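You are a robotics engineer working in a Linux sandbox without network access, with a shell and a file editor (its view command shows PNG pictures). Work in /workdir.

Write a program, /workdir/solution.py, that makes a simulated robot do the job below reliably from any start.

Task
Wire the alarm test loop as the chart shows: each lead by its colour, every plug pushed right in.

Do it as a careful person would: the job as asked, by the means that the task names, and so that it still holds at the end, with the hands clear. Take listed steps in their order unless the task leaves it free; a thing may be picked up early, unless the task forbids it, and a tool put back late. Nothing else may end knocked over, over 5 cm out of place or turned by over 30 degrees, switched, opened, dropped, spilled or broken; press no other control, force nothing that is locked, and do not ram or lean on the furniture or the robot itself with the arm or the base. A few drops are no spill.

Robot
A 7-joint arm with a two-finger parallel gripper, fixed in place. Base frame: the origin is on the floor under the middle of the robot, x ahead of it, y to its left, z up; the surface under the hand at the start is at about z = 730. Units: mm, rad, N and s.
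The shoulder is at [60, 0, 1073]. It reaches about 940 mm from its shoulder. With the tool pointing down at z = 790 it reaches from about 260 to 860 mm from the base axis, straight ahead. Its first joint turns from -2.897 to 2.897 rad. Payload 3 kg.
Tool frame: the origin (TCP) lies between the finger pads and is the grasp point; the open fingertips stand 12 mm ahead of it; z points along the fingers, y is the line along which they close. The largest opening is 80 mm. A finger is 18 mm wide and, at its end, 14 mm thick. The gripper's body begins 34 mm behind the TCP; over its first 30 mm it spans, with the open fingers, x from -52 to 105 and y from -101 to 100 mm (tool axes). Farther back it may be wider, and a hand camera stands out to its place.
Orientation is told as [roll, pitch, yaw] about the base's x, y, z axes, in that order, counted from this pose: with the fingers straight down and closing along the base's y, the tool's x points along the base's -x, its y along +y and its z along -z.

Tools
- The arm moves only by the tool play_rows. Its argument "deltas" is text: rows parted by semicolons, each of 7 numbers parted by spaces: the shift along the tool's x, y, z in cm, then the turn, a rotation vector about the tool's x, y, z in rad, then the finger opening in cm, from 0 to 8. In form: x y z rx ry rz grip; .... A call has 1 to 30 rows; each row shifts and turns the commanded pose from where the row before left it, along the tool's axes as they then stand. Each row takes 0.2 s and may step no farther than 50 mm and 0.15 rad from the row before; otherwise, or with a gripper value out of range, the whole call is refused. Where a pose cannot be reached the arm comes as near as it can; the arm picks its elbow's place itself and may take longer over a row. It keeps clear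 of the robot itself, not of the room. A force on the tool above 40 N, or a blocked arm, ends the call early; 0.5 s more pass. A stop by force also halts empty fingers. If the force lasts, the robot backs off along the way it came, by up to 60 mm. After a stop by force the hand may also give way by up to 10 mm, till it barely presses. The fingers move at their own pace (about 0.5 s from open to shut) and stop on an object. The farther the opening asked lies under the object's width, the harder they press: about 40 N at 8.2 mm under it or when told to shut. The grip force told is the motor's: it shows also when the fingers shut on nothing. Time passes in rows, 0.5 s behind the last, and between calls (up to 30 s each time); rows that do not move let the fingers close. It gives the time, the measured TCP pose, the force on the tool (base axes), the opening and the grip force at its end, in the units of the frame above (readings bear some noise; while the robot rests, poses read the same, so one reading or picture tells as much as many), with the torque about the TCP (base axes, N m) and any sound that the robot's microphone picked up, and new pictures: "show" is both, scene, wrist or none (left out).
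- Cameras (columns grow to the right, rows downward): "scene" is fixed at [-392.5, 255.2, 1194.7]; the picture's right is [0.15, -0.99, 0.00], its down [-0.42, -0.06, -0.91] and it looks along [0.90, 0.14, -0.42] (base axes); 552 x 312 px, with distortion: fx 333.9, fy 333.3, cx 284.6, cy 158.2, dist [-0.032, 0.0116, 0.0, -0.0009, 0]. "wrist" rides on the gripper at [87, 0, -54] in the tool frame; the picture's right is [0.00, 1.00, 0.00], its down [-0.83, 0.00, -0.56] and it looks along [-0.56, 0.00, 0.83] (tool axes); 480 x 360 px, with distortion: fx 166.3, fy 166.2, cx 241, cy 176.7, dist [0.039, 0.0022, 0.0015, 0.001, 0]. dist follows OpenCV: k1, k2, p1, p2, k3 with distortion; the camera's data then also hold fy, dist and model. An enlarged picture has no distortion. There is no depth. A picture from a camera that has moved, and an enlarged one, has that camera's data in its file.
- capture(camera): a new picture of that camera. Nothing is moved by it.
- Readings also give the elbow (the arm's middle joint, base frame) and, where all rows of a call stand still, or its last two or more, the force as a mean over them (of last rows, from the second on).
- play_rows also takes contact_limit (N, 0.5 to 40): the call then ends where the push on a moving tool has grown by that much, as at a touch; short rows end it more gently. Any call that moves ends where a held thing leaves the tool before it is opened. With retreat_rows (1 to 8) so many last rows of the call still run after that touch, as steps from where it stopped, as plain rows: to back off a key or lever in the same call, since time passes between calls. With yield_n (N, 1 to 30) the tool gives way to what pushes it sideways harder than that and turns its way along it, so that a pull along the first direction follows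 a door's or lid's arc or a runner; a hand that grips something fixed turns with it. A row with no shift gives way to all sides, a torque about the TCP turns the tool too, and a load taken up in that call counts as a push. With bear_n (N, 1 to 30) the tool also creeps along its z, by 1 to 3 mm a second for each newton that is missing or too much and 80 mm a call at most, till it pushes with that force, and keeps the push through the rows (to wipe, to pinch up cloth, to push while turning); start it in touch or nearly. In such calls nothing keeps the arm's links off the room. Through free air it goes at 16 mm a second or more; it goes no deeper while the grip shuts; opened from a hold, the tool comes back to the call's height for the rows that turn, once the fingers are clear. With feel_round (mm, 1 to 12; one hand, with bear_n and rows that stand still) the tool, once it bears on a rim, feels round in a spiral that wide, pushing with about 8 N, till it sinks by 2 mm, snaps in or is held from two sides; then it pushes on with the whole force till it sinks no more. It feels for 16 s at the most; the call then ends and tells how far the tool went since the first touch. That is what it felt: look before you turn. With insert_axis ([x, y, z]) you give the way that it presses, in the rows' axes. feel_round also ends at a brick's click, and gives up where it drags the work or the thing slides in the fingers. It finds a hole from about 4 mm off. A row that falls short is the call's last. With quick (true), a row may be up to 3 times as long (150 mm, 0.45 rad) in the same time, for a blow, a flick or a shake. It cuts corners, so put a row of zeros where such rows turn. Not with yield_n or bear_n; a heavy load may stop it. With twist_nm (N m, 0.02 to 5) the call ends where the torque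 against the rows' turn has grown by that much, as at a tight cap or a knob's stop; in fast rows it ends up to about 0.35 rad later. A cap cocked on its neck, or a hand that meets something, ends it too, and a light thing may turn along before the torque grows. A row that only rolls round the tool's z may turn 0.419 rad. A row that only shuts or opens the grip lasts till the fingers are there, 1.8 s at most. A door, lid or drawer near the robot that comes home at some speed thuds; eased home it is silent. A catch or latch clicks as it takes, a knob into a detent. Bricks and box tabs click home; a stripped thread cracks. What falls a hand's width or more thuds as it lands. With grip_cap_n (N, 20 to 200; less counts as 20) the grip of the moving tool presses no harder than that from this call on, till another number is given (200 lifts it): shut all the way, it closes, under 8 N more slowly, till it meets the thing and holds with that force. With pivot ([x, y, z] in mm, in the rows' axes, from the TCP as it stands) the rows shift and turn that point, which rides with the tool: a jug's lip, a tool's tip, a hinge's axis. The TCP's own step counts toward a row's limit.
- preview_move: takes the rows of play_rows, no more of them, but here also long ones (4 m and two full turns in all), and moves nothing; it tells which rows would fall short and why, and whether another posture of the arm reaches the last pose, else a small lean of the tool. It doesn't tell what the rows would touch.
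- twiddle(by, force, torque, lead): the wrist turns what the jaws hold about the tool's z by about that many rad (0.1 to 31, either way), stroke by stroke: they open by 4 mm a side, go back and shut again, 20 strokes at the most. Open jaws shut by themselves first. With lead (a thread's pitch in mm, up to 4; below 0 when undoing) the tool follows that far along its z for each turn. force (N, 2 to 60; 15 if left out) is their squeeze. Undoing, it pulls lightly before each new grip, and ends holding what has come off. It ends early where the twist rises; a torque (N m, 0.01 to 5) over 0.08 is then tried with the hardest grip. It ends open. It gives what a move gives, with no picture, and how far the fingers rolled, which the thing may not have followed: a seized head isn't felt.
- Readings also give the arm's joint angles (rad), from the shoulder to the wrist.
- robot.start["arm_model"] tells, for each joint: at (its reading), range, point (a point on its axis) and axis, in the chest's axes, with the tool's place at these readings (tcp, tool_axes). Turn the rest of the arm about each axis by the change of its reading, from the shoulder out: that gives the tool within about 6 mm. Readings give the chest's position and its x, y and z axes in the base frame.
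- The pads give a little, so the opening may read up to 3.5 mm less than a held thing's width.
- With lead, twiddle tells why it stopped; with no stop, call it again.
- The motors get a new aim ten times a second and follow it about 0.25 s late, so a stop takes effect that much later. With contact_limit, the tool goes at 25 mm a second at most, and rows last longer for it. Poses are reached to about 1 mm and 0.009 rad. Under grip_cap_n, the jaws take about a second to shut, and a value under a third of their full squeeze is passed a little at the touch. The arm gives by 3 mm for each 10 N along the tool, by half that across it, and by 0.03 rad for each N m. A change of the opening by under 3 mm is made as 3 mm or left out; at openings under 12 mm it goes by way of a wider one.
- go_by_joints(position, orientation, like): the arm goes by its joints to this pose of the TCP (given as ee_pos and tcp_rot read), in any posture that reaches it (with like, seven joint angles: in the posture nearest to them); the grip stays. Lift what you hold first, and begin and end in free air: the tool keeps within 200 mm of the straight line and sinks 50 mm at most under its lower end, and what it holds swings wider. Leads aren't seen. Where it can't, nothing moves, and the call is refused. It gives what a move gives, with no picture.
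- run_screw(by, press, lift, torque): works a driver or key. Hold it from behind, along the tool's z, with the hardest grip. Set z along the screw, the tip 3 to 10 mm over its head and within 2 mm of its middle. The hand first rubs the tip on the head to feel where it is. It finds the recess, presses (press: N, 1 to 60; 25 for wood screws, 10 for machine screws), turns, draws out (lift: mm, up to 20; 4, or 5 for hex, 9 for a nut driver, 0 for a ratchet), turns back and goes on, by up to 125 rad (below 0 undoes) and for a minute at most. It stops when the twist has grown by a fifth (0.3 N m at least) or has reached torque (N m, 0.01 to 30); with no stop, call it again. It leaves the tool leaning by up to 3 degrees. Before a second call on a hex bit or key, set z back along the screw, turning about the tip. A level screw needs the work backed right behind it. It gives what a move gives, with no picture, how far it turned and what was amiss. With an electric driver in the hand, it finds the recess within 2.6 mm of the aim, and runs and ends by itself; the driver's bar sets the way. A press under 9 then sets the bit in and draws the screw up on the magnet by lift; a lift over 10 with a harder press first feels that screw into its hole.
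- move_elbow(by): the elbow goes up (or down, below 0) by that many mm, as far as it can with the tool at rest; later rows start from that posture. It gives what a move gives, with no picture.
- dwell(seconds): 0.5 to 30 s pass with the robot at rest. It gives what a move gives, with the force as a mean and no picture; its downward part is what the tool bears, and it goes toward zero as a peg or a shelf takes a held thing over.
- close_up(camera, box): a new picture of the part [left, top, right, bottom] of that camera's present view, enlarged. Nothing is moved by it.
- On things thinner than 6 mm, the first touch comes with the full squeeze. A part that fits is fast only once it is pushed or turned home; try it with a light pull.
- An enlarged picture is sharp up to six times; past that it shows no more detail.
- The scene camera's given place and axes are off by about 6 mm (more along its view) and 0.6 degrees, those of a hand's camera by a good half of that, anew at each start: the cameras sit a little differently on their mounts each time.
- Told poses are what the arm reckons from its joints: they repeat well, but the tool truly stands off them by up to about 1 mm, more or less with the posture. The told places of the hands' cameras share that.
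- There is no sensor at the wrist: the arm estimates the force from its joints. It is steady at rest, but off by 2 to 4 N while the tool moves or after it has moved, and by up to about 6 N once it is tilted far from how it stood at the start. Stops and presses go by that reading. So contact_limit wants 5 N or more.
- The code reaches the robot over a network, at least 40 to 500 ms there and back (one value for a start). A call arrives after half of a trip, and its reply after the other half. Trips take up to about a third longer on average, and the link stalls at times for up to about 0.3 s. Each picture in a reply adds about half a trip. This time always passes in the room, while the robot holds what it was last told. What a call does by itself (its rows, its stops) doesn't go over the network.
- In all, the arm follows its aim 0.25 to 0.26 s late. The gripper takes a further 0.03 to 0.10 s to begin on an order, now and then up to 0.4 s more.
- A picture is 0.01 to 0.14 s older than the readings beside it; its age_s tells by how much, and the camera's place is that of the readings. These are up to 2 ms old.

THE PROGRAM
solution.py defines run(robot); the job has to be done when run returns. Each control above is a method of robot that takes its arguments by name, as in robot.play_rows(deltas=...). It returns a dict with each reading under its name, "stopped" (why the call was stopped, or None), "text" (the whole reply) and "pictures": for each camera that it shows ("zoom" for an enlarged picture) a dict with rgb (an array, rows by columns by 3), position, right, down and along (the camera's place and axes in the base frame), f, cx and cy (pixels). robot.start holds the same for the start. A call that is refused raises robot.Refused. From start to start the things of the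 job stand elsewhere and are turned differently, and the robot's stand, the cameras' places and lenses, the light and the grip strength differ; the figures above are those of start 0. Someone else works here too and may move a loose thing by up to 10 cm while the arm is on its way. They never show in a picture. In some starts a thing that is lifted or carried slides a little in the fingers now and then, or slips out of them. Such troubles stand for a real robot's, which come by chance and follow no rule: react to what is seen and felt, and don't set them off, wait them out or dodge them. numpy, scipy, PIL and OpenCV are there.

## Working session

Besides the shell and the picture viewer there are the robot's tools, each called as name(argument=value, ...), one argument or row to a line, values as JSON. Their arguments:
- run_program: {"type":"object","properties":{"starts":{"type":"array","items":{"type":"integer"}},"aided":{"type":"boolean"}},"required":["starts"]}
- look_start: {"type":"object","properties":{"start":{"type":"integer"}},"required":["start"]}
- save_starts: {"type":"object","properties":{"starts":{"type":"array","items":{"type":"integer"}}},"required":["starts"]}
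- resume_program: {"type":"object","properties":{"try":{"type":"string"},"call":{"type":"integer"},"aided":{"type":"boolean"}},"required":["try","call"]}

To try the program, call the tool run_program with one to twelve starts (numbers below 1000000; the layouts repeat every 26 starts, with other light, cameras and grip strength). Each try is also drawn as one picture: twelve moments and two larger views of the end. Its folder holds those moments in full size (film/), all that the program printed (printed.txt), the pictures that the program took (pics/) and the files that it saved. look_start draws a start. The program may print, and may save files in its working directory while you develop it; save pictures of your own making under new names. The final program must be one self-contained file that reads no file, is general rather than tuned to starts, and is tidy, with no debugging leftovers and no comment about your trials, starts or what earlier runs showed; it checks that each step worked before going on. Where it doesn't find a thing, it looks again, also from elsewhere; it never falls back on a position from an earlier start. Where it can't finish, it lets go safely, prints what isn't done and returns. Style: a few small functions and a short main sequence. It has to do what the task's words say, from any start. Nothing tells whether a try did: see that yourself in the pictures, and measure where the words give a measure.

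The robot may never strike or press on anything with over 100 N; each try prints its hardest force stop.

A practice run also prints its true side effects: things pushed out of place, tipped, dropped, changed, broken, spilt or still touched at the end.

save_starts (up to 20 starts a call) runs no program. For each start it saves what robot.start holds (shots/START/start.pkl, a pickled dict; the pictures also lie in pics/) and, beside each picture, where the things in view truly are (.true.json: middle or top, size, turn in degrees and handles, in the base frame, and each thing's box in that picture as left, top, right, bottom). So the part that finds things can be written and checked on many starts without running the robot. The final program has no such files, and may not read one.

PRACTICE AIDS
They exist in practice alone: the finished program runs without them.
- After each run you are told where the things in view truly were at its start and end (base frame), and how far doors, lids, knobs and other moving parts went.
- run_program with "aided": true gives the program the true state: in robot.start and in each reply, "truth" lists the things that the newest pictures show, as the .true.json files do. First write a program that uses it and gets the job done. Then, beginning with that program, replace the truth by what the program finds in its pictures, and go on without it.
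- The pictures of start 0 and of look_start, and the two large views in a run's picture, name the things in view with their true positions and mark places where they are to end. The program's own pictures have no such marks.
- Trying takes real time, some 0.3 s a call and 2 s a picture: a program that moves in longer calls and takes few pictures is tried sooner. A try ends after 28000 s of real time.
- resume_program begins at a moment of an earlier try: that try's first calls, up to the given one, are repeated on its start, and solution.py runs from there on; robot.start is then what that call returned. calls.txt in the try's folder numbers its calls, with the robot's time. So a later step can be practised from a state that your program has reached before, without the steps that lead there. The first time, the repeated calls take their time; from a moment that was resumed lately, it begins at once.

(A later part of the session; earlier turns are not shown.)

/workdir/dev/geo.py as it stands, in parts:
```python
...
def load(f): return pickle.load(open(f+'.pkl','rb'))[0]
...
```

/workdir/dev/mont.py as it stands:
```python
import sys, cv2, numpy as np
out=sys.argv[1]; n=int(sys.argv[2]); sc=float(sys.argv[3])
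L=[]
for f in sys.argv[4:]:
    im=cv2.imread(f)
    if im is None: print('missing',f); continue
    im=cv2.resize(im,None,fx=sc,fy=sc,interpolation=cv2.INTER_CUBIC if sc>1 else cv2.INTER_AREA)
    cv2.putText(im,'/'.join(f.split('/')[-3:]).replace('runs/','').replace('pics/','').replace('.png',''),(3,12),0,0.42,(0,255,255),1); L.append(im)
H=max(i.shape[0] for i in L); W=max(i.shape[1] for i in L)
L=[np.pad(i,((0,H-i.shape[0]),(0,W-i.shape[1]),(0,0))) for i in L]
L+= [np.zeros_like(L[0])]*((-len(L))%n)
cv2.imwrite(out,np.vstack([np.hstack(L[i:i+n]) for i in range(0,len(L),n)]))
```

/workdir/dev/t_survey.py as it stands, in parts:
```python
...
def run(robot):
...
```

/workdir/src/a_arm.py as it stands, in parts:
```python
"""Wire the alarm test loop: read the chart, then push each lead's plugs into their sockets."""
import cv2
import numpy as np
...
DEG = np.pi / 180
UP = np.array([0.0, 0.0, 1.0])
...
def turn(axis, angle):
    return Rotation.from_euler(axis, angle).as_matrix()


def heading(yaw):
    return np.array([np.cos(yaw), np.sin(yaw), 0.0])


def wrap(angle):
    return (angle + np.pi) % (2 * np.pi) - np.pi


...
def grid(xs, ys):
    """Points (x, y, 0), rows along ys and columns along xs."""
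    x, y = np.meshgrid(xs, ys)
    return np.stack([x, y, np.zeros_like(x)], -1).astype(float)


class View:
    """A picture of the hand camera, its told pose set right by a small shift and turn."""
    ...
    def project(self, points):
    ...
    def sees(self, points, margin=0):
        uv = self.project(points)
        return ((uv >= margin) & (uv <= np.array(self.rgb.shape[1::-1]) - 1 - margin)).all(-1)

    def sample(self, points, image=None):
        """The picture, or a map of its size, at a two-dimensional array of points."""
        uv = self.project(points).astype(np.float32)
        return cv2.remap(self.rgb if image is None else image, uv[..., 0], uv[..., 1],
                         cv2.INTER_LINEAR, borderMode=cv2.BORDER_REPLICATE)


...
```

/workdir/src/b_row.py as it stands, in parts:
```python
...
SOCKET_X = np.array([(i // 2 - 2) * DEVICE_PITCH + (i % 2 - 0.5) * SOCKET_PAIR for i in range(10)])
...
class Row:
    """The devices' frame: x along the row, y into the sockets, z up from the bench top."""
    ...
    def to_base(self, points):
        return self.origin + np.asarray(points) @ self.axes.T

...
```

View /workdir/dev/m.png

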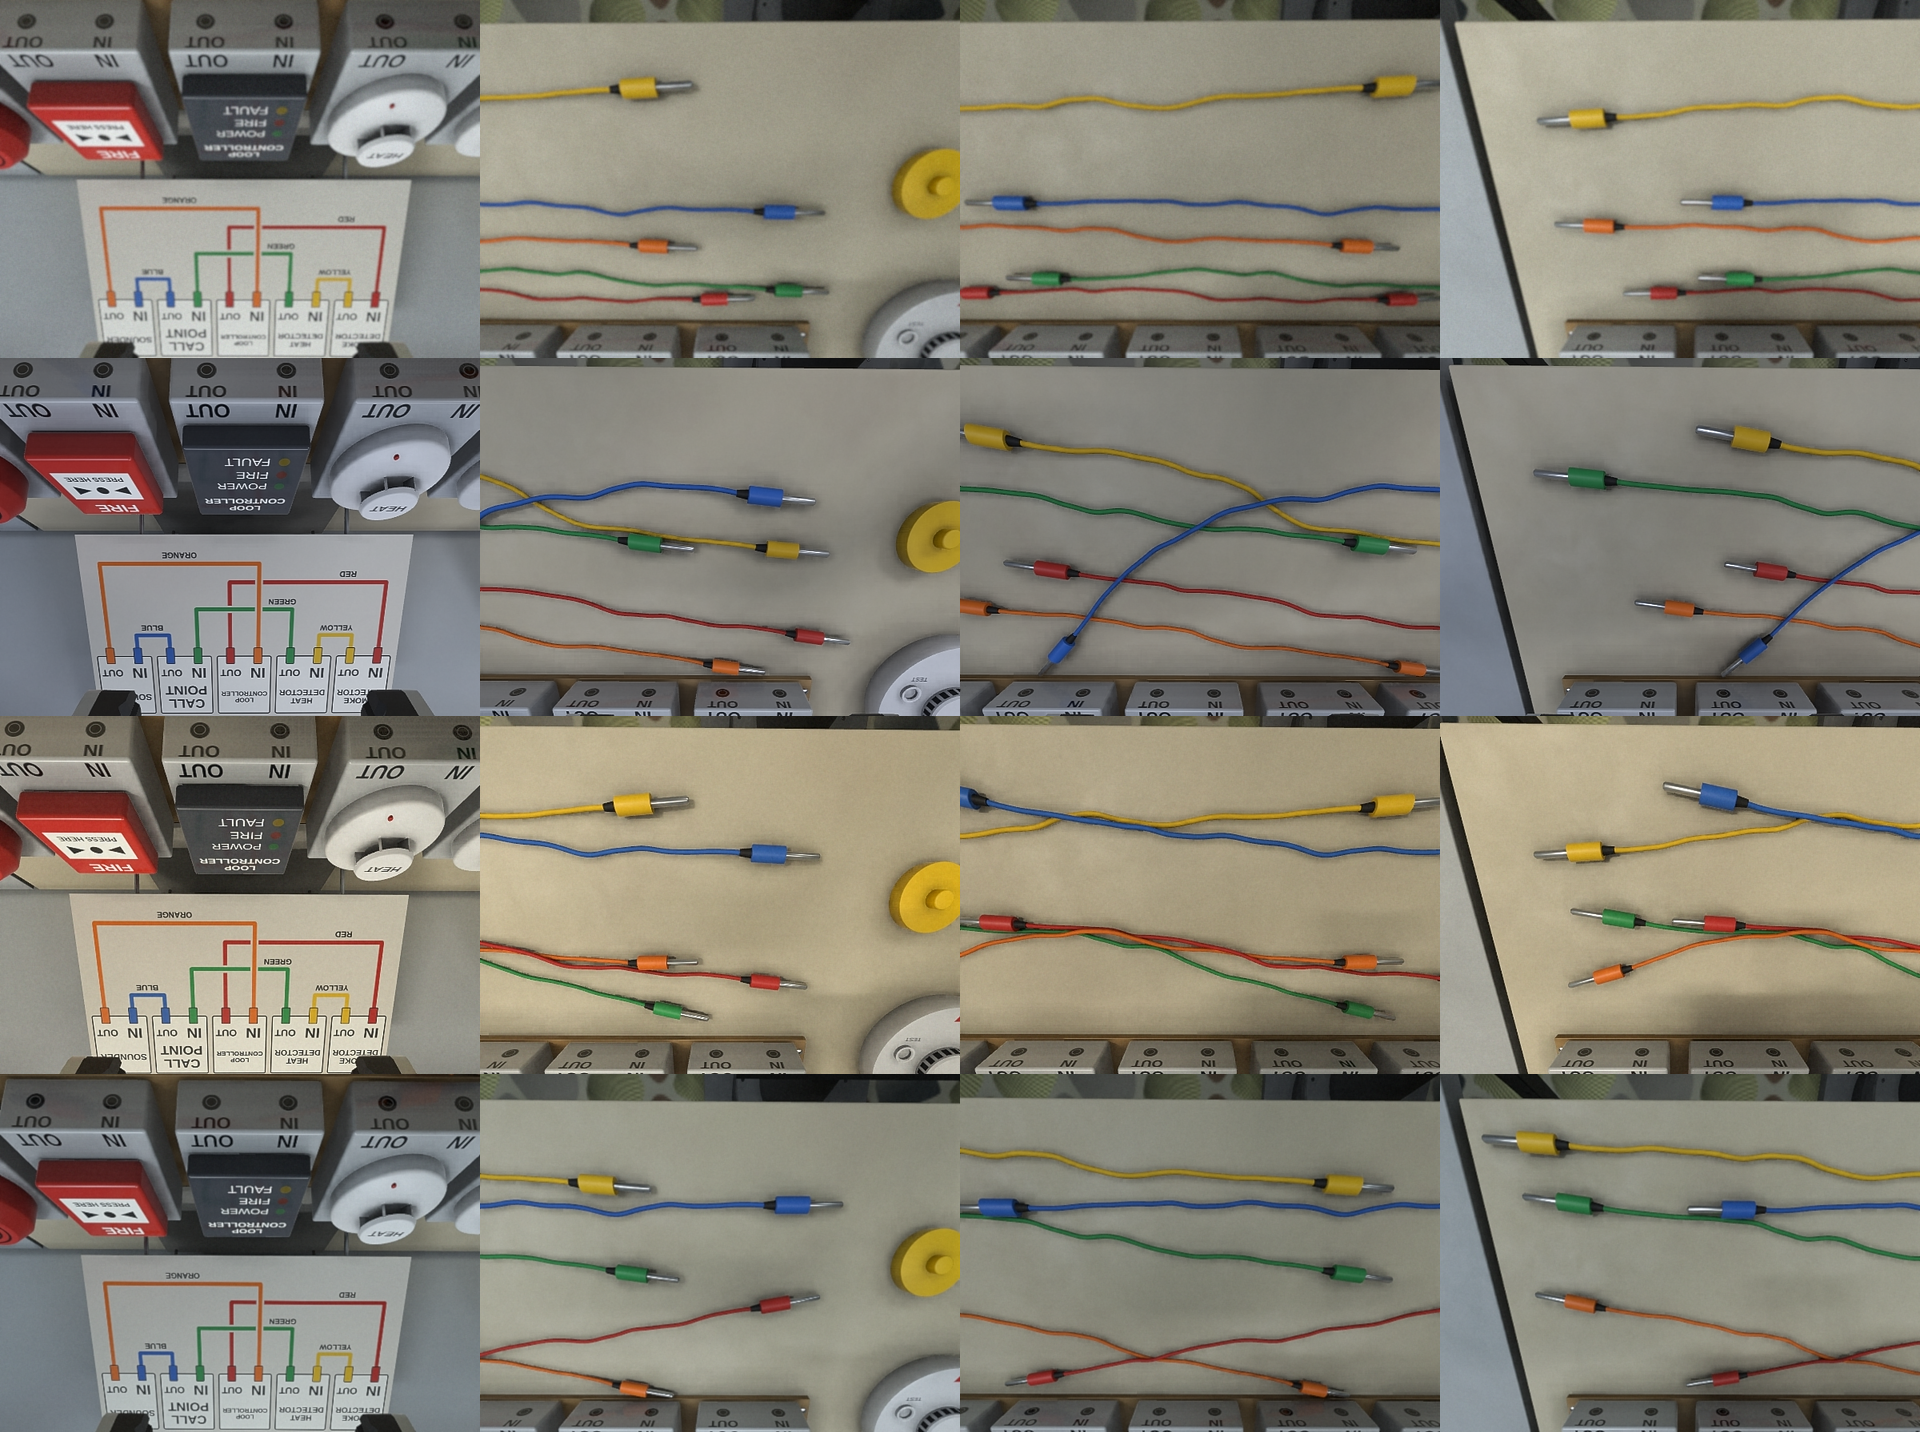

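```bash
cd /workdir && python3 dev/hand.py; cat > dev/ld.py <<'E'
import pickle, json, glob, sys
for f in sorted(glob.glob('/workdir/src/[a-y]_*.py')): exec(open(f).read())
def truth(n):
    T={}
    for c in ('scene','wrist'):
        for t in json.load(open(f'/workdir/shots/{n}/pics/000_{c}.true.json'))['things']:
            T[(t['name'],tuple(t['centre']))]=t
    return list(T.values())
def keep(s):
    k=pickle.load(open(glob.glob(f'/workdir/runs/012_start{s}/keep.pkl')[0],'rb'))
    return k, Row(*k['row'])
SS=(1,2,3,4,6,7,8,9,10,11,13,14)
E
cat > dev/x1.py <<'E'
exec(open('/workdir/dev/ld.py').read())
import colorsys
strips=[]
for s in SS:
    k,row=keep(s); V=[View(p,k['fix']) for p in k['top']]
    bench=np.median(V[1].rgb.reshape(-1,3),0); out={}
    for t in truth(s):
        if not t['name'].endswith('plug'): continue
        c=np.array(t['centre'],float); d=heading(np.radians(t['yaw']-90)); 
        mid=np.mean([u['centre'][0] for u in truth(s) if u['name'].endswith('plug')])
        if (c[0]-mid)*d[0]<0: d=-d
        v=min(V,key=lambda v:np.linalg.norm(v.eye[:2]-c[:2]))
        n=np.cross(UP,d)
        im=v.sample(c+grid(np.arange(-60,45,.4),np.arange(-14,14,.4))@np.array([d,n,UP]))
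        if s in (3,6,8,9): strips.append(im)
        px=np.median(v.sample(c+grid(np.arange(-15,-3),np.arange(-4,5))@np.array([d,n,UP])).reshape(-1,3),0)/bench
        h,sa,va=colorsys.rgb_to_hsv(*px); out.setdefault(t['name'][:3],[]).append('%4d/%.2f/%.2f'%((h*360+60)%360-60,sa,va))
    print(s,bench,' '.join(c+' '+out[c][0] for c in sorted(out)))
strips+=[strips[0]*0]*((-len(strips))%6)
cv2.imwrite('/workdir/dev/m.png',np.vstack([np.hstack(strips[i:i+6]) for i in range(0,len(strips),6)])[...,::-1])
E
python3 dev/x1.py
```

```text
0 22 [104, 94, 75, 58] [104, 98, 75, 69] [104, 98, 78, 69]
20 28 [103, 81, 69, 42] [100, 82, 65, 50] [98, 82, 63, 50]
30 33 [98, 75, 60, 37] [93, 71, 54, 35] [90, 71, 53, 38]
40 41 [89, 68, 50, 34] [84, 61, 43, 33] [80, 55, 40, 32]
50 53 [79, 57, 39, 34] [72, 49, 34, 32] [67, 43, 32, 31]
60 71 [65, 45, 34, 33] [58, 36, 32, 30] [53, 34, 31, 28]
70 108 [50, 34, 32, 31] [43, 33, 29, 27] [36, 31, 27, 24]
1 [142. 138. 123.] blu  221/0.74/1.17 gre  144/0.61/0.78 ora   21/0.71/1.31 red   -1/0.64/1.14 yel   48/0.73/1.34
2 [147. 137. 119.] blu   60/0.03/0.91 gre   36/0.04/1.05 ora   31/0.37/0.53 red    0/0.65/1.00 yel   36/0.05/1.05
3 [126. 124. 117.] blu  221/0.74/1.33 gre  146/0.62/0.88 ora   21/0.73/1.42 red   -2/0.63/1.11 yel   46/0.74/1.21
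4 [139. 134. 117.] blu  221/0.75/1.28 gre  146/0.61/0.90 ora   22/0.76/1.37 red    0/0.69/0.99 yel   47/0.71/1.34
6 [162. 150. 122.] blu  221/0.74/1.30 gre  144/0.61/0.99 ora   22/0.72/1.35 red    0/0.66/1.12 yel   48/0.73/1.39
7 [153. 143. 126.] blu   72/0.05/0.97 gre   60/0.05/1.01 ora   22/0.75/1.40 red   67/0.05/0.88 yel   92/0.04/1.10
8 [128. 128. 115.] blu  222/0.75/1.33 gre  146/0.60/0.91 ora   20/0.69/1.58 red   -1/0.67/1.03 yel   47/0.73/1.46
9 [139. 130. 110.] blu  222/0.74/1.11 gre  146/0.60/0.81 ora   22/0.72/1.29 red   -1/0.67/0.96 yel   48/0.77/1.21
10 [120. 113.  97.] blu  221/0.75/1.42 gre  146/0.61/0.98 ora   22/0.75/1.46 red   -1/0.69/1.13 yel   48/0.72/1.45
11 [149. 146. 127.] blu  221/0.76/1.13 gre  146/0.61/0.76 ora   21/0.74/1.17 red   -1/0.68/0.86 yel   47/0.72/1.17
13 [118. 117. 106.] blu  221/0.76/1.22 gre  146/0.61/0.92 ora   22/0.76/1.28 red   -1/0.68/1.01 yel   48/0.72/1.24
14 [155. 149. 125.] blu  222/0.74/1.39 gre  145/0.59/0.92 ora   20/0.70/1.34 red    0/0.64/0.97 yel   47/0.73/1.37
```

View /workdir/dev/m.png

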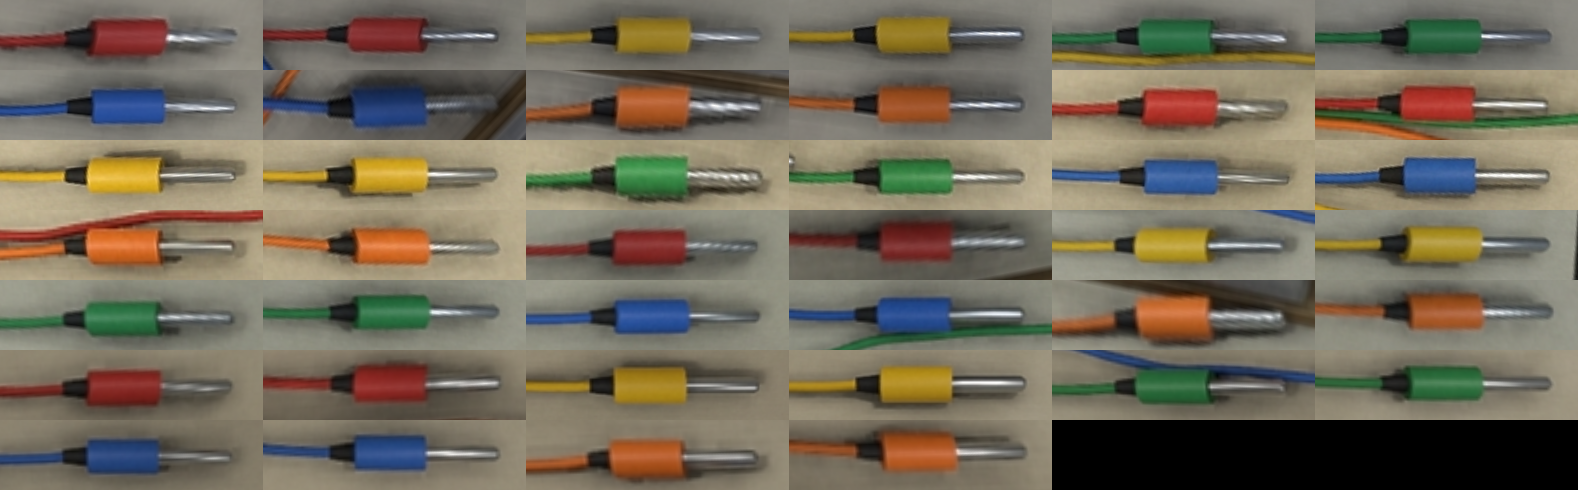

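```bash
cd /workdir && ls runs/008_start0 runs/009_start0 runs/010_start0 | tr '\n' ' '; python3 dev/mont.py dev/m.png 4 0.9 $(ls runs/008_start0/pics/*zoom.png runs/010_start0/pics/*zoom.png | head -12); python3 - <<'E'
exec(open('/workdir/dev/ld.py').read())
for s in range(26):
    T=truth(s); caps=[t for t in T if 'cap' in t['name'] or 'cover' in t['name']]
    print(s,[(t['name'][:8],t['centre'],t['size']) for t in caps], min(t['centre'][0] for t in T if t['name'].endswith('plug')))
    if s>3: break
E
```

```text
runs/008_start0: calls.txt film film.png l100.pkl l100.png l200.pkl l200.png l300.pkl l300.png l400.pkl l400.png l480.pkl l480.png l_w.pkl l_w.png o0.pkl o0.png o1.pkl o1.png o2.pkl o2.png o3.pkl o3.png pics printed.txt r0.pkl r0.png r1.pkl r1.png r2.pkl r2.png r3.pkl r3.png solution.py  runs/009_start0: calls.txt film film.png l100.pkl l100.png l200.pkl l200.png l300.pkl l300.png l400.pkl l400.png l480.pkl l480.png l_w.pkl l_w.png o0.pkl o0.png o1.pkl o1.png o2.pkl o2.png o3.pkl o3.png pics printed.txt r0.pkl r0.png r1.pkl r1.png r20.pkl r20.png r21.pkl r21.png r22.pkl r22.png r23.pkl r23.png r3.pkl r3.png solution.py tmp.pkl tmp.png  runs/010_start0: blue0.pkl blue0.png blue1.pkl blue1.png blue2.pkl blue2.png blue3.pkl blue3.png calls.txt film film.png orange0.pkl orange0.png orange1.pkl orange1.png orange2.pkl orange2.png orange3.pkl orange3.png pics printed.txt solution.py yellow0.pkl yellow0.png yellow1.pkl yellow1.png yellow2.pkl yellow2.png yellow3.pkl yellow3.png 0 [('yellow d', [-15.0, 370.0, 744.0], [59.0, 59.0, 28.0])] 83.0
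1 [('yellow d', [35.0, 370.0, 744.0], [59.0, 59.0, 28.0])] 143.0
2 [] 34.0
3 [] 125.0
4 [] 173.0
```

View /workdir/dev/m.png

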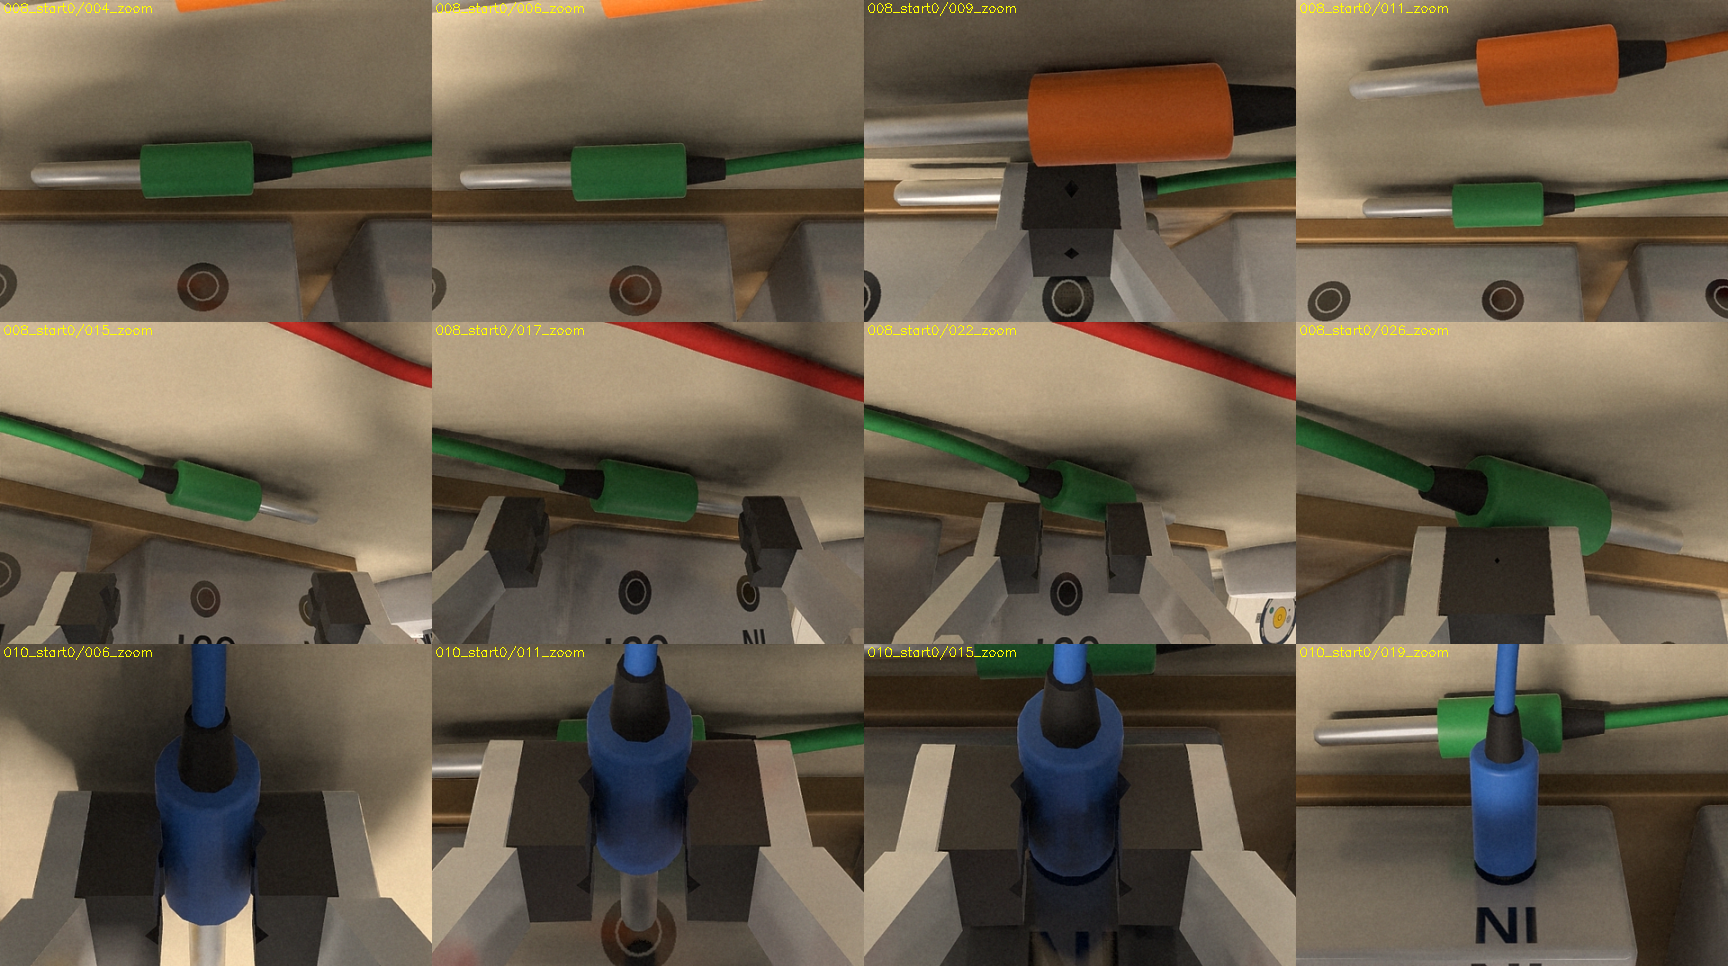

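```bash
cd /workdir && cat > src/c_sight.py <<'E'

# ---------------------------------------------------------------- colours and the chart

COLOURS = ('red', 'orange', 'yellow', 'green', 'blue')
HUES = np.array([-1.0, 22.0, 47.0, 145.0, 221.0])
DIMMEST = np.array([0.35, 0.7, 0.7, 0.3, 0.35])


def shades(rgb, white):
    """Hue, saturation and brightness, with white taken for neutral and of brightness one."""
    return np.moveaxis(cv2.cvtColor((rgb / white).astype(np.float32), cv2.COLOR_RGB2HSV), -1, 0)


def paint(rgb, white, dimmest=DIMMEST, palest=0.4):
    """For each pixel the index of the lead colour that it has, or -1."""
    hue, saturation, value = shades(rgb, white)
    off = abs((hue[..., None] - HUES + 180) % 360 - 180)
    colour = off.argmin(-1)
    return np.where((off.min(-1) < 28) & (saturation > palest) & (value > dimmest[colour]), colour, -1)


def read_chart(view, row):
    """The colour for each socket: the line across the chart's ten wire ends. None if unreadable."""
    wall = grid(np.arange(-330, 330), np.arange(90, 420))[..., [0, 2, 1]] + [0, 200, 0]
    points = row.to_base(wall)
    seen, rgb = view.sees(points), view.sample(points)
    if not seen.any():
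        return None
    white = np.median(rgb[seen & (rgb.sum(-1) >= np.percentile(rgb[seen].sum(-1), 70))], axis=0)
    votes = Counter()
    for line in np.where(seen, paint(rgb, white, DIMMEST * 0.7, 0.28), -1):
        runs, count = ndimage.label(line >= 0)
        runs = [np.nonzero(runs == n + 1)[0] for n in range(count)]
        runs = [run for run in runs if len(run) > 2]
        order = tuple(int(np.bincount(line[run]).argmax()) for run in runs)
        steps = np.diff([run.mean() for run in runs])
        if sorted(order) == sorted(2 * list(range(5))) and steps.max() < 2 * steps.min():
            votes[order] += 1
    best = votes.most_common(1)
    return best[0][0] if best and best[0][1] >= 4 else None


# ---------------------------------------------------------------- plugs and cords on the bench

RADIUS, HALF, PIN, BOOT = 7.0, 14.0, 30.0, 10.0
CELLS = grid(np.arange(-500, 440), np.arange(-290, 0))

Plug = namedtuple('Plug', 'colour at yaw')


def frame(yaw):
    """Rows: ahead, to the left, up."""
    return turn('z', yaw).T


def lookup(cells, points):
    """A map of the bench at points of the row's frame; zero outside it."""
    index = np.moveaxis(points[..., 1::-1] - CELLS[0, 0, 1::-1], -1, 0)
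    return ndimage.map_coordinates(cells, index, order=1)


class Bench:
    """The bench from above, in the row's frame: where each colour lies, and the loose plugs."""

    def __init__(self, views, row, white, seated):
        points = row.to_base(CELLS + RADIUS * UP)
        far = np.array([np.where(v.sees(points), np.linalg.norm(points - v.eye, axis=-1), np.inf) for v in views])
        rgb = np.take_along_axis(np.array([v.sample(points) for v in views]), far.argmin(0)[None, ..., None], 0)[0]
        colour = np.where(np.isfinite(far.min(0)) & (CELLS[..., 1] < -3), paint(rgb, white), -1)
        self.bulky = ndimage.binary_opening(colour >= 0, np.ones((26, 26)))
        colour[ndimage.binary_dilation(self.bulky, iterations=10) & (CELLS[..., 0] < SOCKET_X[0])] = -1
        self.masks = [(colour == c).astype(np.float32) for c in range(len(COLOURS))]
        self.cords = sum(self.masks)
        self.dark = np.clip((0.6 - shades(rgb, white)[2]) * 5, 0, 1) * (colour < 0)
        self.seated, self.rgb = seated, rgb
        self.plugs = [plug for c in range(len(COLOURS))
                      for plug in self.find_plugs(c)[:2 - list(seated.values()).count(c)]]

    def likeness(self, colour, at, yaw):
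        """How well a barrel with its boot and cord explains the map at each of the points."""
        def share(cells, along, across):
            return lookup(cells, at[..., None, :] + grid(along, across).reshape(-1, 3) @ frame(yaw)).mean(-1)

        own = self.masks[colour]
        return (share(own, np.arange(-13, 14, 2), np.arange(-6, 7, 2))
                - 0.3 * share(own, np.arange(-12, 13, 3), [-9, 9]) - 0.2 * share(own, [-17, 17, 20], [-5, 0, 5])
                + 0.2 * share(self.dark, [-18, -20, -22], [-1, 1]) + 0.2 * share(own, [-27, -30, -33], [0]))

    def find_plugs(self, colour):
        """The loose plugs of one colour, the clearest first."""
        full = ndimage.gaussian_filter(self.masks[colour], 5)
        near, found = grid(np.arange(-9, 10, 1.5), np.arange(-9, 10, 1.5)).reshape(-1, 3), []
        for seed in CELLS[(full == ndimage.maximum_filter(full, 15)) & (full > 0.55)]:
            yaws = np.arange(0, 360, 12) * DEG
            scores = np.array([self.likeness(colour, seed + near, yaw) for yaw in yaws])
            turned, place = np.unravel_index(scores.argmax(), scores.shape)
            start = np.r_[(seed + near[place])[:2], yaws[turned]]
            score, (x, y, yaw) = climb(lambda p: self.likeness(colour, np.r_[p[:2], 0], p[2]), start, [1, 1, 0.08])
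            found.append((score, Plug(colour, np.array([x, y, RADIUS]), wrap(yaw))))
        plugs = []
        for score, plug in sorted(found, key=lambda f: -f[0]):
            plugged = any(c == colour and abs(plug.at[0] - SOCKET_X[s]) < 25 and plug.at[1] > -20
                          for s, c in self.seated.items())
            if score > 0.7 and not plugged and all(np.linalg.norm(plug.at - p.at) > 12 for p in plugs):
                plugs.append(plug)
        return plugs

    def follow(self, colour, at, yaw, length):
        """Points 6 mm apart along a cord, from at onward, as far as it shows."""
        points, lost, swings = [], 0, np.arange(-40, 41, 5) * DEG
        while len(points) * 6 < length and lost < 6:
            rays = np.array([at + np.outer(np.arange(3, 20, 2), heading(yaw + s)) for s in swings])
            cover = lookup(ndimage.gaussian_filter(self.masks[colour], 1), rays).mean(-1) - 0.15 * abs(swings)
            yaw += swings[cover.argmax()]
            at = at + 6 * heading(yaw)
            lost = lost + 1 if lookup(self.masks[colour], at[None])[0] < 0.5 else 0
            points.append(at)
        return np.array(points[:len(points) - lost]).reshape(-1, 3)


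def climb(score, start, steps):
    """The best score near start, and where it is."""
    simplex = np.vstack([start, start + np.diag(steps)])
    best = optimize.minimize(lambda p: -score(p), start, method='Nelder-Mead',
                             options=dict(initial_simplex=simplex, xatol=0.01, fatol=1e-4, maxfev=300))
    return -best.fun, best.x


def silhouette(view, centre, axis):
    """The pixels that a barrel fills, seen from behind."""
    side = np.cross(axis, UP) / np.linalg.norm(np.cross(axis, UP))
    angles = np.arange(0, 360, 15) * DEG
    ring = np.outer(np.cos(angles), side) + np.outer(np.sin(angles), np.cross(side, axis))
    shape = np.zeros(view.rgb.shape[:2], np.uint8)
    for fill, ends in ((1, ((HALF, RADIUS), (-HALF, RADIUS))), (0, ((-HALF, 3.9), (-HALF - BOOT, 2.8)))):
        rims = np.vstack([centre + along * axis + radius * ring for along, radius in ends])
        cv2.fillConvexPoly(shape, cv2.convexHull(np.round(view.project(rims) * 16).astype(np.int32)), fill, shift=4)
    return shape


def fit_barrel(view, mask, pose_of, starts, steps):
    """The numbers whose barrel (centre, axis = pose_of(numbers)) best fills the mask, and how well."""
    area = float(silhouette(view, *pose_of(starts[0])).sum()) + 1
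    gain = (2 * mask - 1).astype(np.float32)

    def score(numbers):
        return cv2.sumElems(gain * silhouette(view, *pose_of(numbers)))[0] / area

    numbers = max(starts, key=score)
    for scale in (1.0, 0.4):
        _, numbers = climb(score, numbers, np.array(steps) * scale)
    shape = silhouette(view, *pose_of(numbers)) > 0
    return numbers, mask[shape].mean() if shape.any() else 0.0

E
sed -i 's/^import cv2$/from collections import Counter, namedtuple\nfrom itertools import product\n\nimport cv2/' src/a_arm.py
cat > dev/x2.py <<'E'
exec(open('/workdir/dev/ld.py').read())
import time
ims=[]
for s in SS:
    k,row=keep(s); V=[View(p,k['fix']) for p in k['top']]
    white=np.median(V[1].rgb.reshape(-1,3),0); t0=time.time()
    b=Bench(V,row,white,{}); T=[t for t in truth(s) if t['name'].endswith('plug')]
    errs=[]
    im=b.rgb.copy()
    for p in b.plugs:
        c=row.to_base(p.at+10*heading(p.yaw)); t=min((t for t in T if t['name'].startswith(COLOURS[p.colour])),key=lambda t:np.linalg.norm(t['centre']-c))
        errs.append('%.0f/%.0f/%.2f'%(np.linalg.norm((t['centre']-c)[:2]),(np.degrees(p.yaw)-t['yaw']+90+90)%180-90,b.likeness(p.colour,p.at,p.yaw)))
        P=lambda q:tuple(int(round(u)) for u in q[:2]-CELLS[0,0,:2])
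        cv2.line(im,P(p.at),P(p.at+44*heading(p.yaw)),(255,0,255),1)
        for q in b.follow(p.colour,p.at-24*heading(p.yaw),p.yaw+np.pi,150): cv2.circle(im,P(q),1,(255,255,255),-1)
    im[b.bulky]//=2
    ims.append(im[::-1])
    print(s,read_chart(View(k['chart'][0],k['fix']),row),len(b.plugs),' '.join(errs),round(time.time()-t0,1))
cv2.imwrite('/workdir/dev/m.png',np.vstack([np.hstack(ims[i:i+2]) for i in range(0,len(ims),2)])[...,::-1])
E
python3 dev/x2.py
```

```text
1 (0, 2, 2, 3, 1, 0, 3, 4, 4, 1) 10 1/-2/1.40 1/-1/1.39 2/3/1.40 1/0/1.39 1/-3/1.40 1/1/1.39 3/2/1.39 1/-2/1.36 1/-1/1.40 2/1/1.39 1.6
2 (0, 2, 2, 3, 1, 0, 3, 4, 4, 1) 6 2/-0/1.30 8/2/1.27 11/0/1.12 12/-2/1.20 10/-1/1.16 7/2/1.31 1.1
3 (0, 2, 2, 3, 1, 0, 3, 4, 4, 1) 10 1/-2/1.40 1/0/1.38 0/1/1.40 1/-1/1.38 1/-1/1.40 0/1/1.40 1/-0/1.37 1/0/1.36 1/-1/1.40 1/-2/1.40 1.6
4 (0, 2, 2, 3, 1, 0, 3, 4, 4, 1) 10 1/0/1.40 1/-3/1.39 2/-1/1.40 1/1/1.40 2/2/1.40 2/-2/1.34 2/-1/1.38 2/-1/1.35 2/1/1.40 1/-1/1.40 1.5
6 (0, 2, 2, 3, 1, 0, 3, 4, 4, 1) 10 1/-1/1.40 1/-0/1.37 0/-1/1.40 2/1/1.40 0/-2/1.40 1/-2/1.40 0/-2/1.39 0/-1/1.36 0/0/1.40 2/3/1.40 1.4
7 (0, 2, 2, 3, 1, 0, 3, 4, 4, 1) 6 2/-0/1.27 0/-0/1.38 3/-1/1.20 7/0/1.30 2/1/1.40 3/-1/1.36 1.0
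8 (0, 2, 2, 3, 1, 0, 3, 4, 4, 1) 10 1/0/1.40 1/-1/1.39 3/1/1.40 1/-0/1.27 2/-1/1.39 2/0/1.35 2/-0/1.33 2/-0/1.33 0/-1/1.40 0/-1/1.40 1.5
9 (0, 2, 2, 3, 1, 0, 3, 4, 4, 1) 10 1/-2/1.40 1/-1/1.40 2/-2/1.40 2/-2/1.40 1/0/1.40 1/0/1.40 1/2/1.35 1/0/1.30 1/-2/1.40 1/0/1.40 1.5
10 (0, 2, 2, 3, 1, 0, 3, 4, 4, 1) 10 471/5/1.39 2/-0/1.39 1/0/1.40 2/0/1.40 2/2/1.39 1/-2/1.39 1/-1/1.40 2/-1/1.38 2/0/1.40 2/-0/1.39 1.4
11 (0, 2, 2, 3, 1, 0, 3, 4, 4, 1) 10 0/-1/1.40 0/-0/1.40 1/-1/1.40 1/0/1.39 1/-1/1.40 1/0/1.40 0/-0/1.36 2/-0/1.34 1/-2/1.40 1/-2/1.40 1.5
13 (0, 2, 2, 3, 1, 0, 3, 4, 4, 1) 10 2/-0/1.40 1/1/1.40 1/-2/1.40 1/1/1.40 1/-1/1.40 0/-0/1.34 1/0/1.40 0/-3/1.39 1/-0/1.40 1/-1/1.40 1.4
14 (0, 2, 2, 3, 1, 0, 3, 4, 4, 1) 10 470/8/1.39 2/-1/1.36 2/3/1.40 445/-11/1.38 1/-3/1.40 2/-1/1.40 2/-2/1.27 3/-2/1.25 472/0/1.40 1/-0/1.39 1.3
```

View /workdir/dev/m.png

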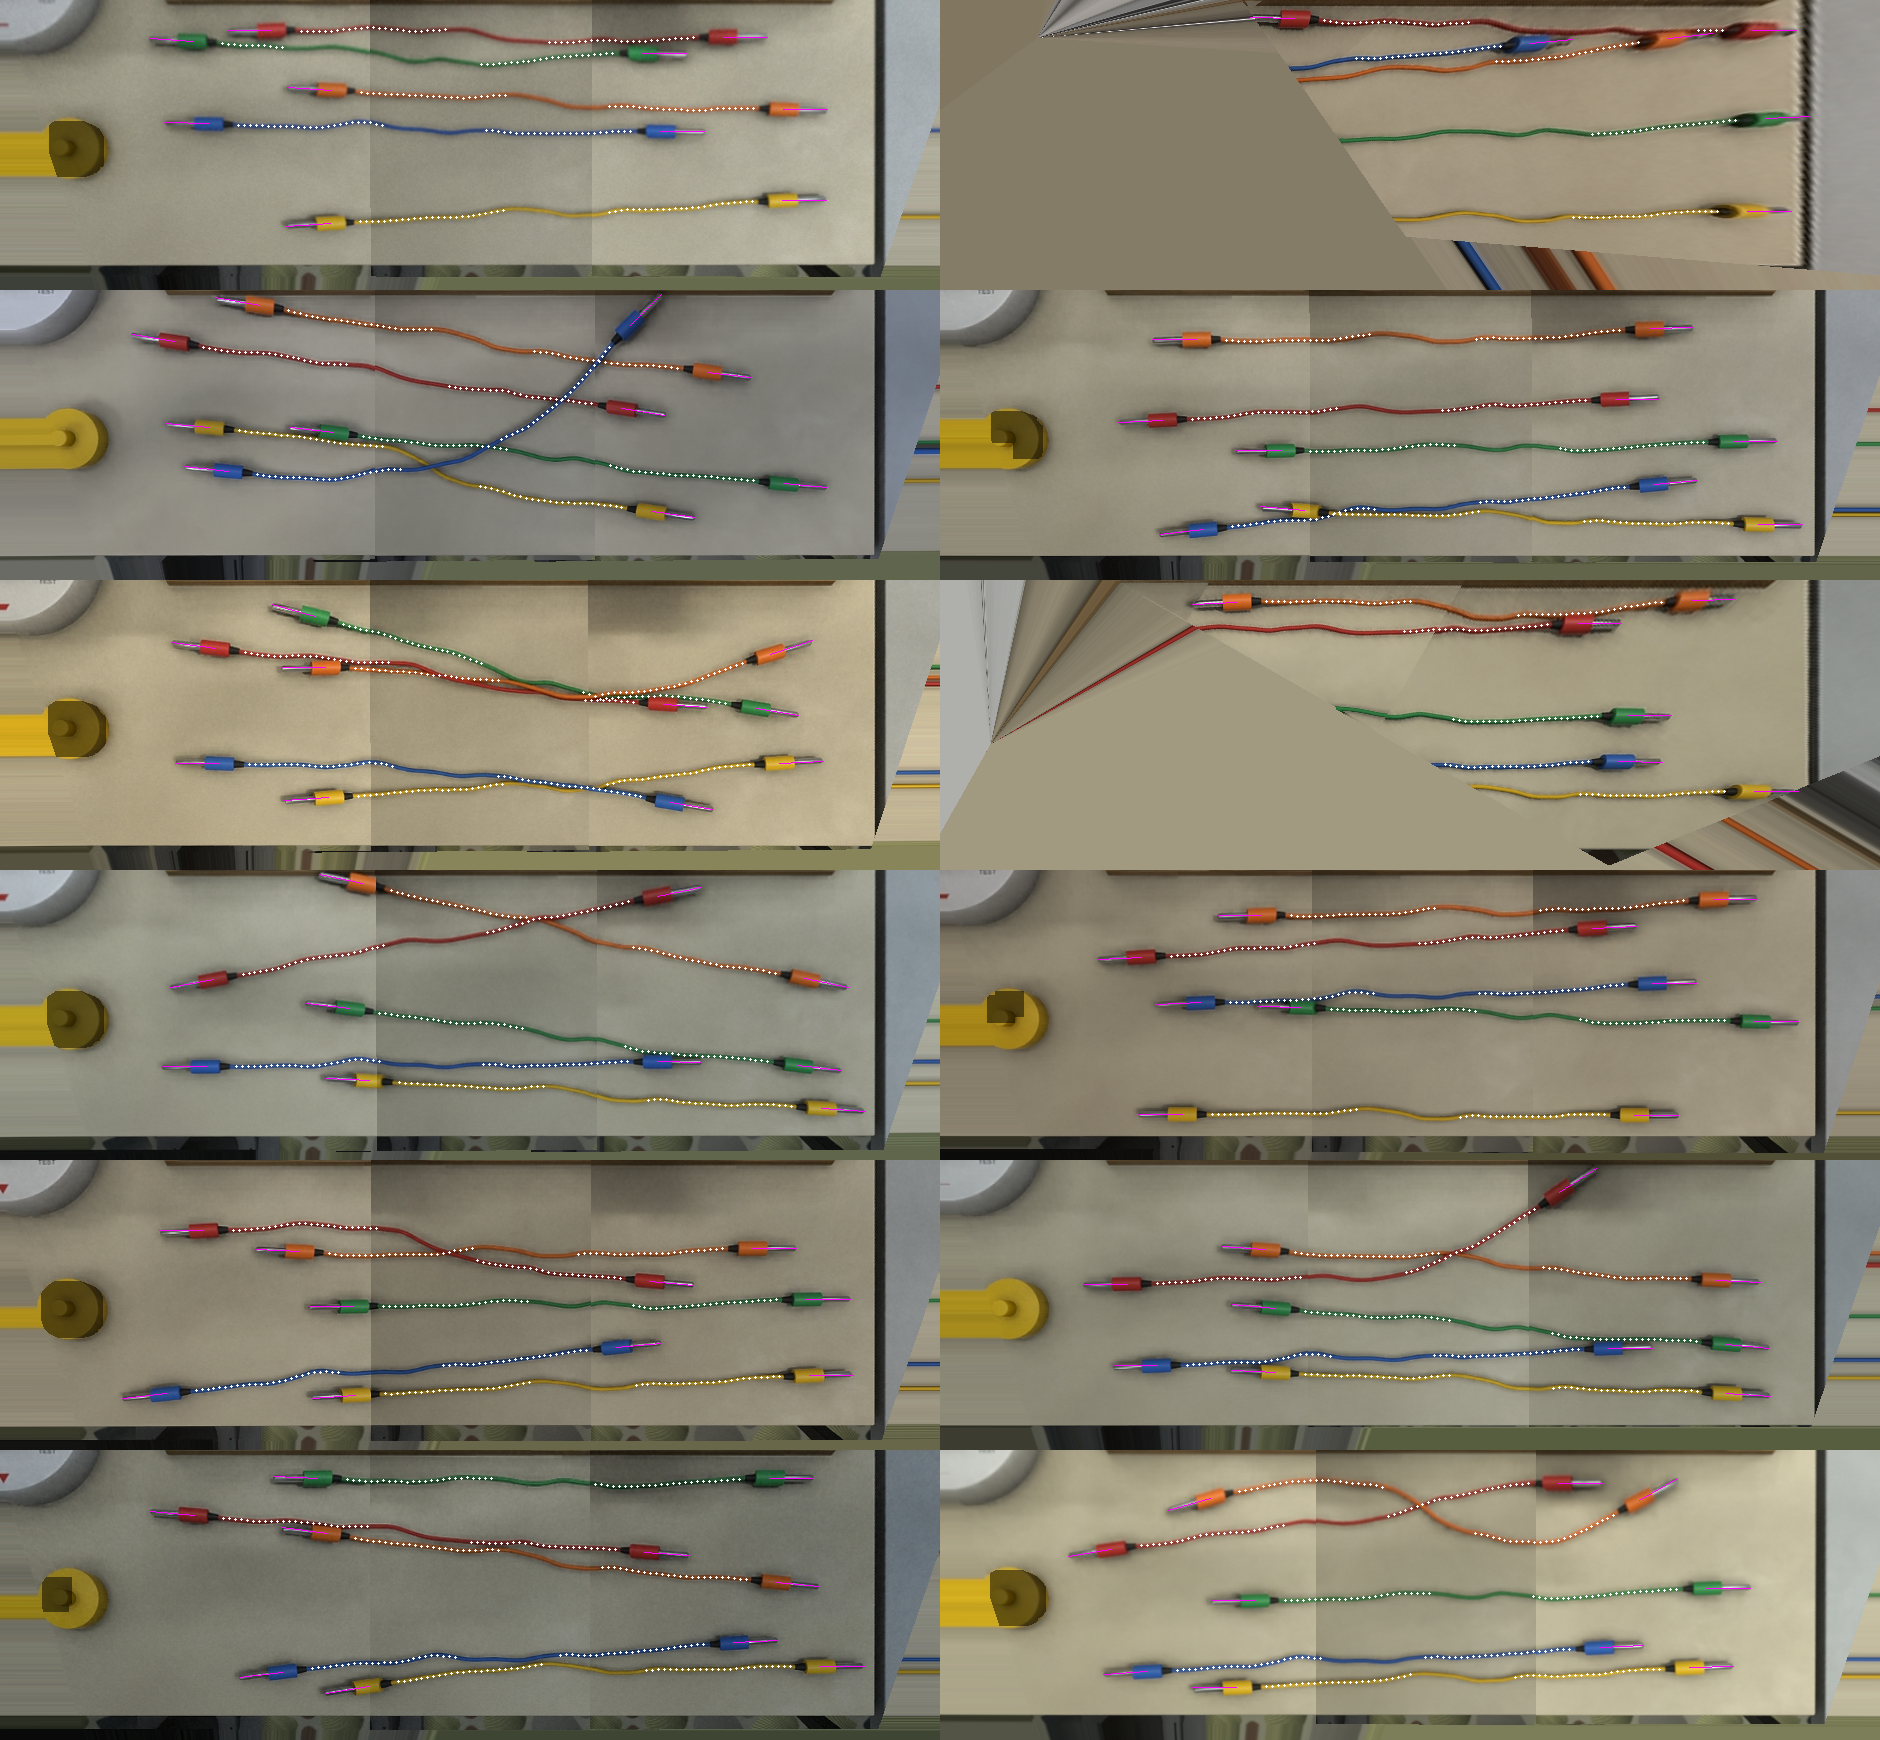

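```bash
cd /workdir && for s in 2 7; do cat runs/012_start$s/printed.txt; cut -c1-170 runs/012_start$s/calls.txt | tail -22; done; python3 - <<'E'
import pickle,numpy as np
st=pickle.load(open('/workdir/shots/2/start.pkl','rb'))
print(st['arm_model']); print(st['joint angles'], st['ee_pos'], st['chest position'])
for s in range(26):
    st=pickle.load(open(f'/workdir/shots/{s}/start.pkl','rb')); print(s,st['joint angles'], st['ee_pos'], st['chest position'])
E
```

```text
rough [410.65, 522.29, 730.0, -0.0]
ROW [410.422, 520.197, 728.343, 0.001] [-2.35 -4.26 -0.72] [-0.2   0.31 -0.21] 0.4121313946688434
10 12.4 s capture
11 12.8 s close_up
12 15.1 s play_rows
13 15.3 s capture
14 15.7 s close_up
15 16.9 s play_rows
16 17.1 s capture
17 17.5 s close_up
18 18.8 s play_rows
19 19.0 s capture
20 19.3 s close_up
21 21.7 s play_rows
22 22.0 s capture
23 22.3 s close_up
24 24.6 s play_rows
25 24.9 s close_up
26 26.2 s play_rows
27 26.5 s close_up
28 28.9 s play_rows
29 29.1 s close_up
30 30.4 s play_rows
31 30.6 s close_up
rough [360.23, 523.41, 730.0, -0.0]
ROW [360.256, 518.669, 729.222, -0.002] [-0.55 -3.12 -0.  ] [ 0.06  0.11 -0.11] 0.30234039770711973
10 12.4 s capture
11 13.0 s close_up
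12 15.2 s play_rows
13 15.6 s capture
14 16.1 s close_up
15 17.9 s play_rows
16 18.2 s capture
17 18.7 s close_up
18 20.1 s play_rows
19 20.5 s capture
20 21.0 s close_up
21 23.7 s play_rows
22 24.0 s capture
23 24.5 s close_up
24 27.8 s play_rows
25 28.1 s close_up
26 30.6 s play_rows
27 30.9 s close_up
28 33.1 s play_rows
29 33.5 s close_up
30 38.1 s play_rows
31 38.5 s close_up
{'at': [0.98803, -0.06877, 0.00628, 2.15758, 0.0007, 1.05261, 0.99414], 'range': [[-2.86234, 2.86234], [-1.72788, 1.72788], [-2.86234, 2.86234], [0.10472, 3.03687], [-2.86234, 2.86234], [-0.57596, 3.12414], [-3.64774, 2.07694]], 'point': [[60.0, 0.0, 0.0], [60.0, 0.0, 0.0], [48.1, -18.1, 315.3], [92.9, 50.9, 320.9], [297.1, 364.8, 202.5], [297.1, 364.8, 202.5], [345.1, 438.6, 95.5]], 'axis': [[0.0, 0.0, 1.0], [-0.8349, 0.5504, 0.0], [-0.0378, -0.0573, 0.9976], [-0.8384, 0.5451, -0.0004], [0.4738, 0.7282, -0.4952], [-0.8382, 0.5454, 0.0002], [-0.0001, 0.0002, -1.0]], 'slides': [False, False, False, False, False, False, False], 'tcp': [345.1, 438.6, -4.5], 'tool_axes': [[-1.0, 0.0001, 0.0001], [0.0001, 1.0, 0.0002], [-0.0001, 0.0002, -1.0]]}
[0.988, -0.068, 0.007, 2.157, 0.0, 1.052, 0.995] [345.1, 438.8, 1068.3] [-0.2, -0.0, 1072.9]
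0 [1.307, -0.545, 0.021, 2.644, 0.009, 1.042, 1.319] [148.4, 357.5, 1056.9] [-0.0, 0.1, 1073.0]
1 [1.297, -0.323, 0.024, 2.492, 0.01, 0.972, 1.314] [165.8, 416.7, 1044.0] [-0.1, 0.1, 1073.1]
2 [0.988, -0.068, 0.007, 2.157, 0.0, 1.052, 0.995] [345.1, 438.8, 1068.3] [-0.2, -0.0, 1072.9]
3 [0.208, -0.351, 0.017, 2.609, 0.009, 0.883, 0.22] [456.0, 90.8, 1011.2] [-0.0, 0.1, 1073.0]
4 [0.67, -0.337, 0.002, 2.491, 0.002, 0.988, 0.672] [394.8, 265.8, 1049.4] [0.1, 0.0, 1073.1]
5 [0.138, -0.401, 0.003, 2.653, 0.002, 0.89, 0.14] [447.0, 54.8, 1011.7] [0.1, 0.1, 1073.1]
6 [1.098, -0.236, 0.01, 2.367, 0.002, 1.011, 1.108] [266.4, 415.2, 1058.8] [-0.0, -0.1, 1073.1]
7 [0.983, -0.19, 0.0, 2.189, 0.0, 1.143, 0.984] [333.3, 410.2, 1107.6] [-0.0, 0.0, 1073.0]
8 [0.019, -0.572, 0.01, 2.759, 0.007, 0.955, 0.024] [407.0, 10.4, 1021.6] [0.0, 0.1, 1072.9]
9 [1.271, -0.588, 0.009, 2.534, 0.005, 1.196, 1.276] [165.8, 353.3, 1110.7] [0.1, 0.1, 1073.1]
10 [0.796, -0.281, 0.007, 2.461, 0.002, 0.962, 0.801] [366.9, 317.6, 1040.7] [-0.1, -0.0, 1073.0]
11 [1.319, -0.094, 0.019, 2.299, 0.002, 0.937, 1.337] [174.9, 485.0, 1027.2] [0.0, -0.1, 1073.0]
12 [0.389, -0.414, 0.009, 2.436, 0.005, 1.121, 0.398] [445.1, 162.2, 1095.3] [-0.1, 0.1, 1073.2]
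13 [1.042, -0.304, 0.536, 2.295, 0.171, 1.115, 1.482] [38.5, 466.2, 1093.1] [0.1, 0.0, 1073.0]
14 [0.637, -0.204, 0.0, 2.435, 0.0, 0.911, 0.639] [428.6, 273.2, 1022.3] [0.0, 0.0, 1072.9]
15 [0.503, -0.468, 0.045, 2.601, 0.024, 1.009, 0.529] [391.2, 202.9, 1050.4] [0.0, 0.1, 1072.9]
16 [0.881, -0.257, 0.007, 2.388, 0.002, 1.011, 0.888] [348.0, 354.3, 1058.3] [0.1, 0.0, 1073.0]
17 [1.536, 0.021, 0.045, 2.21, 0.0, 0.911, 1.58] [54.5, 531.2, 1010.7] [0.1, -0.1, 1073.0]
18 [1.204, -0.485, 0.304, 2.433, 0.152, 1.18, 1.417] [69.6, 406.8, 1110.8] [0.0, 0.0, 1072.9]
19 [1.044, -0.101, 0.033, 2.295, 0.003, 0.948, 1.073] [296.2, 438.5, 1031.8] [-0.1, 0.0, 1073.0]
20 [1.368, -0.44, 0.019, 2.419, 0.009, 1.162, 1.382] [135.0, 406.4, 1110.6] [-0.0, -0.4, 1073.0]
21 [0.792, -0.272, 0.01, 2.475, 0.003, 0.937, 0.799] [366.8, 317.6, 1032.5] [-0.1, 0.0, 1073.0]
22 [0.548, -0.227, 0.016, 2.257, 0.005, 1.112, 0.56] [464.0, 256.0, 1096.3] [0.1, 0.1, 1073.2]
23 [0.52, -0.241, 1.124, 2.231, 0.255, 1.03, 1.499] [0.0, 503.4, 1052.9] [0.1, 0.0, 1073.0]
24 [0.686, -0.401, 0.007, 2.517, 0.003, 1.026, 0.691] [376.5, 263.1, 1060.8] [-0.0, 0.1, 1073.1]
25 [0.853, -0.278, -0.017, 2.457, -0.005, 0.962, 0.843] [356.8, 328.8, 1040.5] [-0.0, 0.1, 1073.0]
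```

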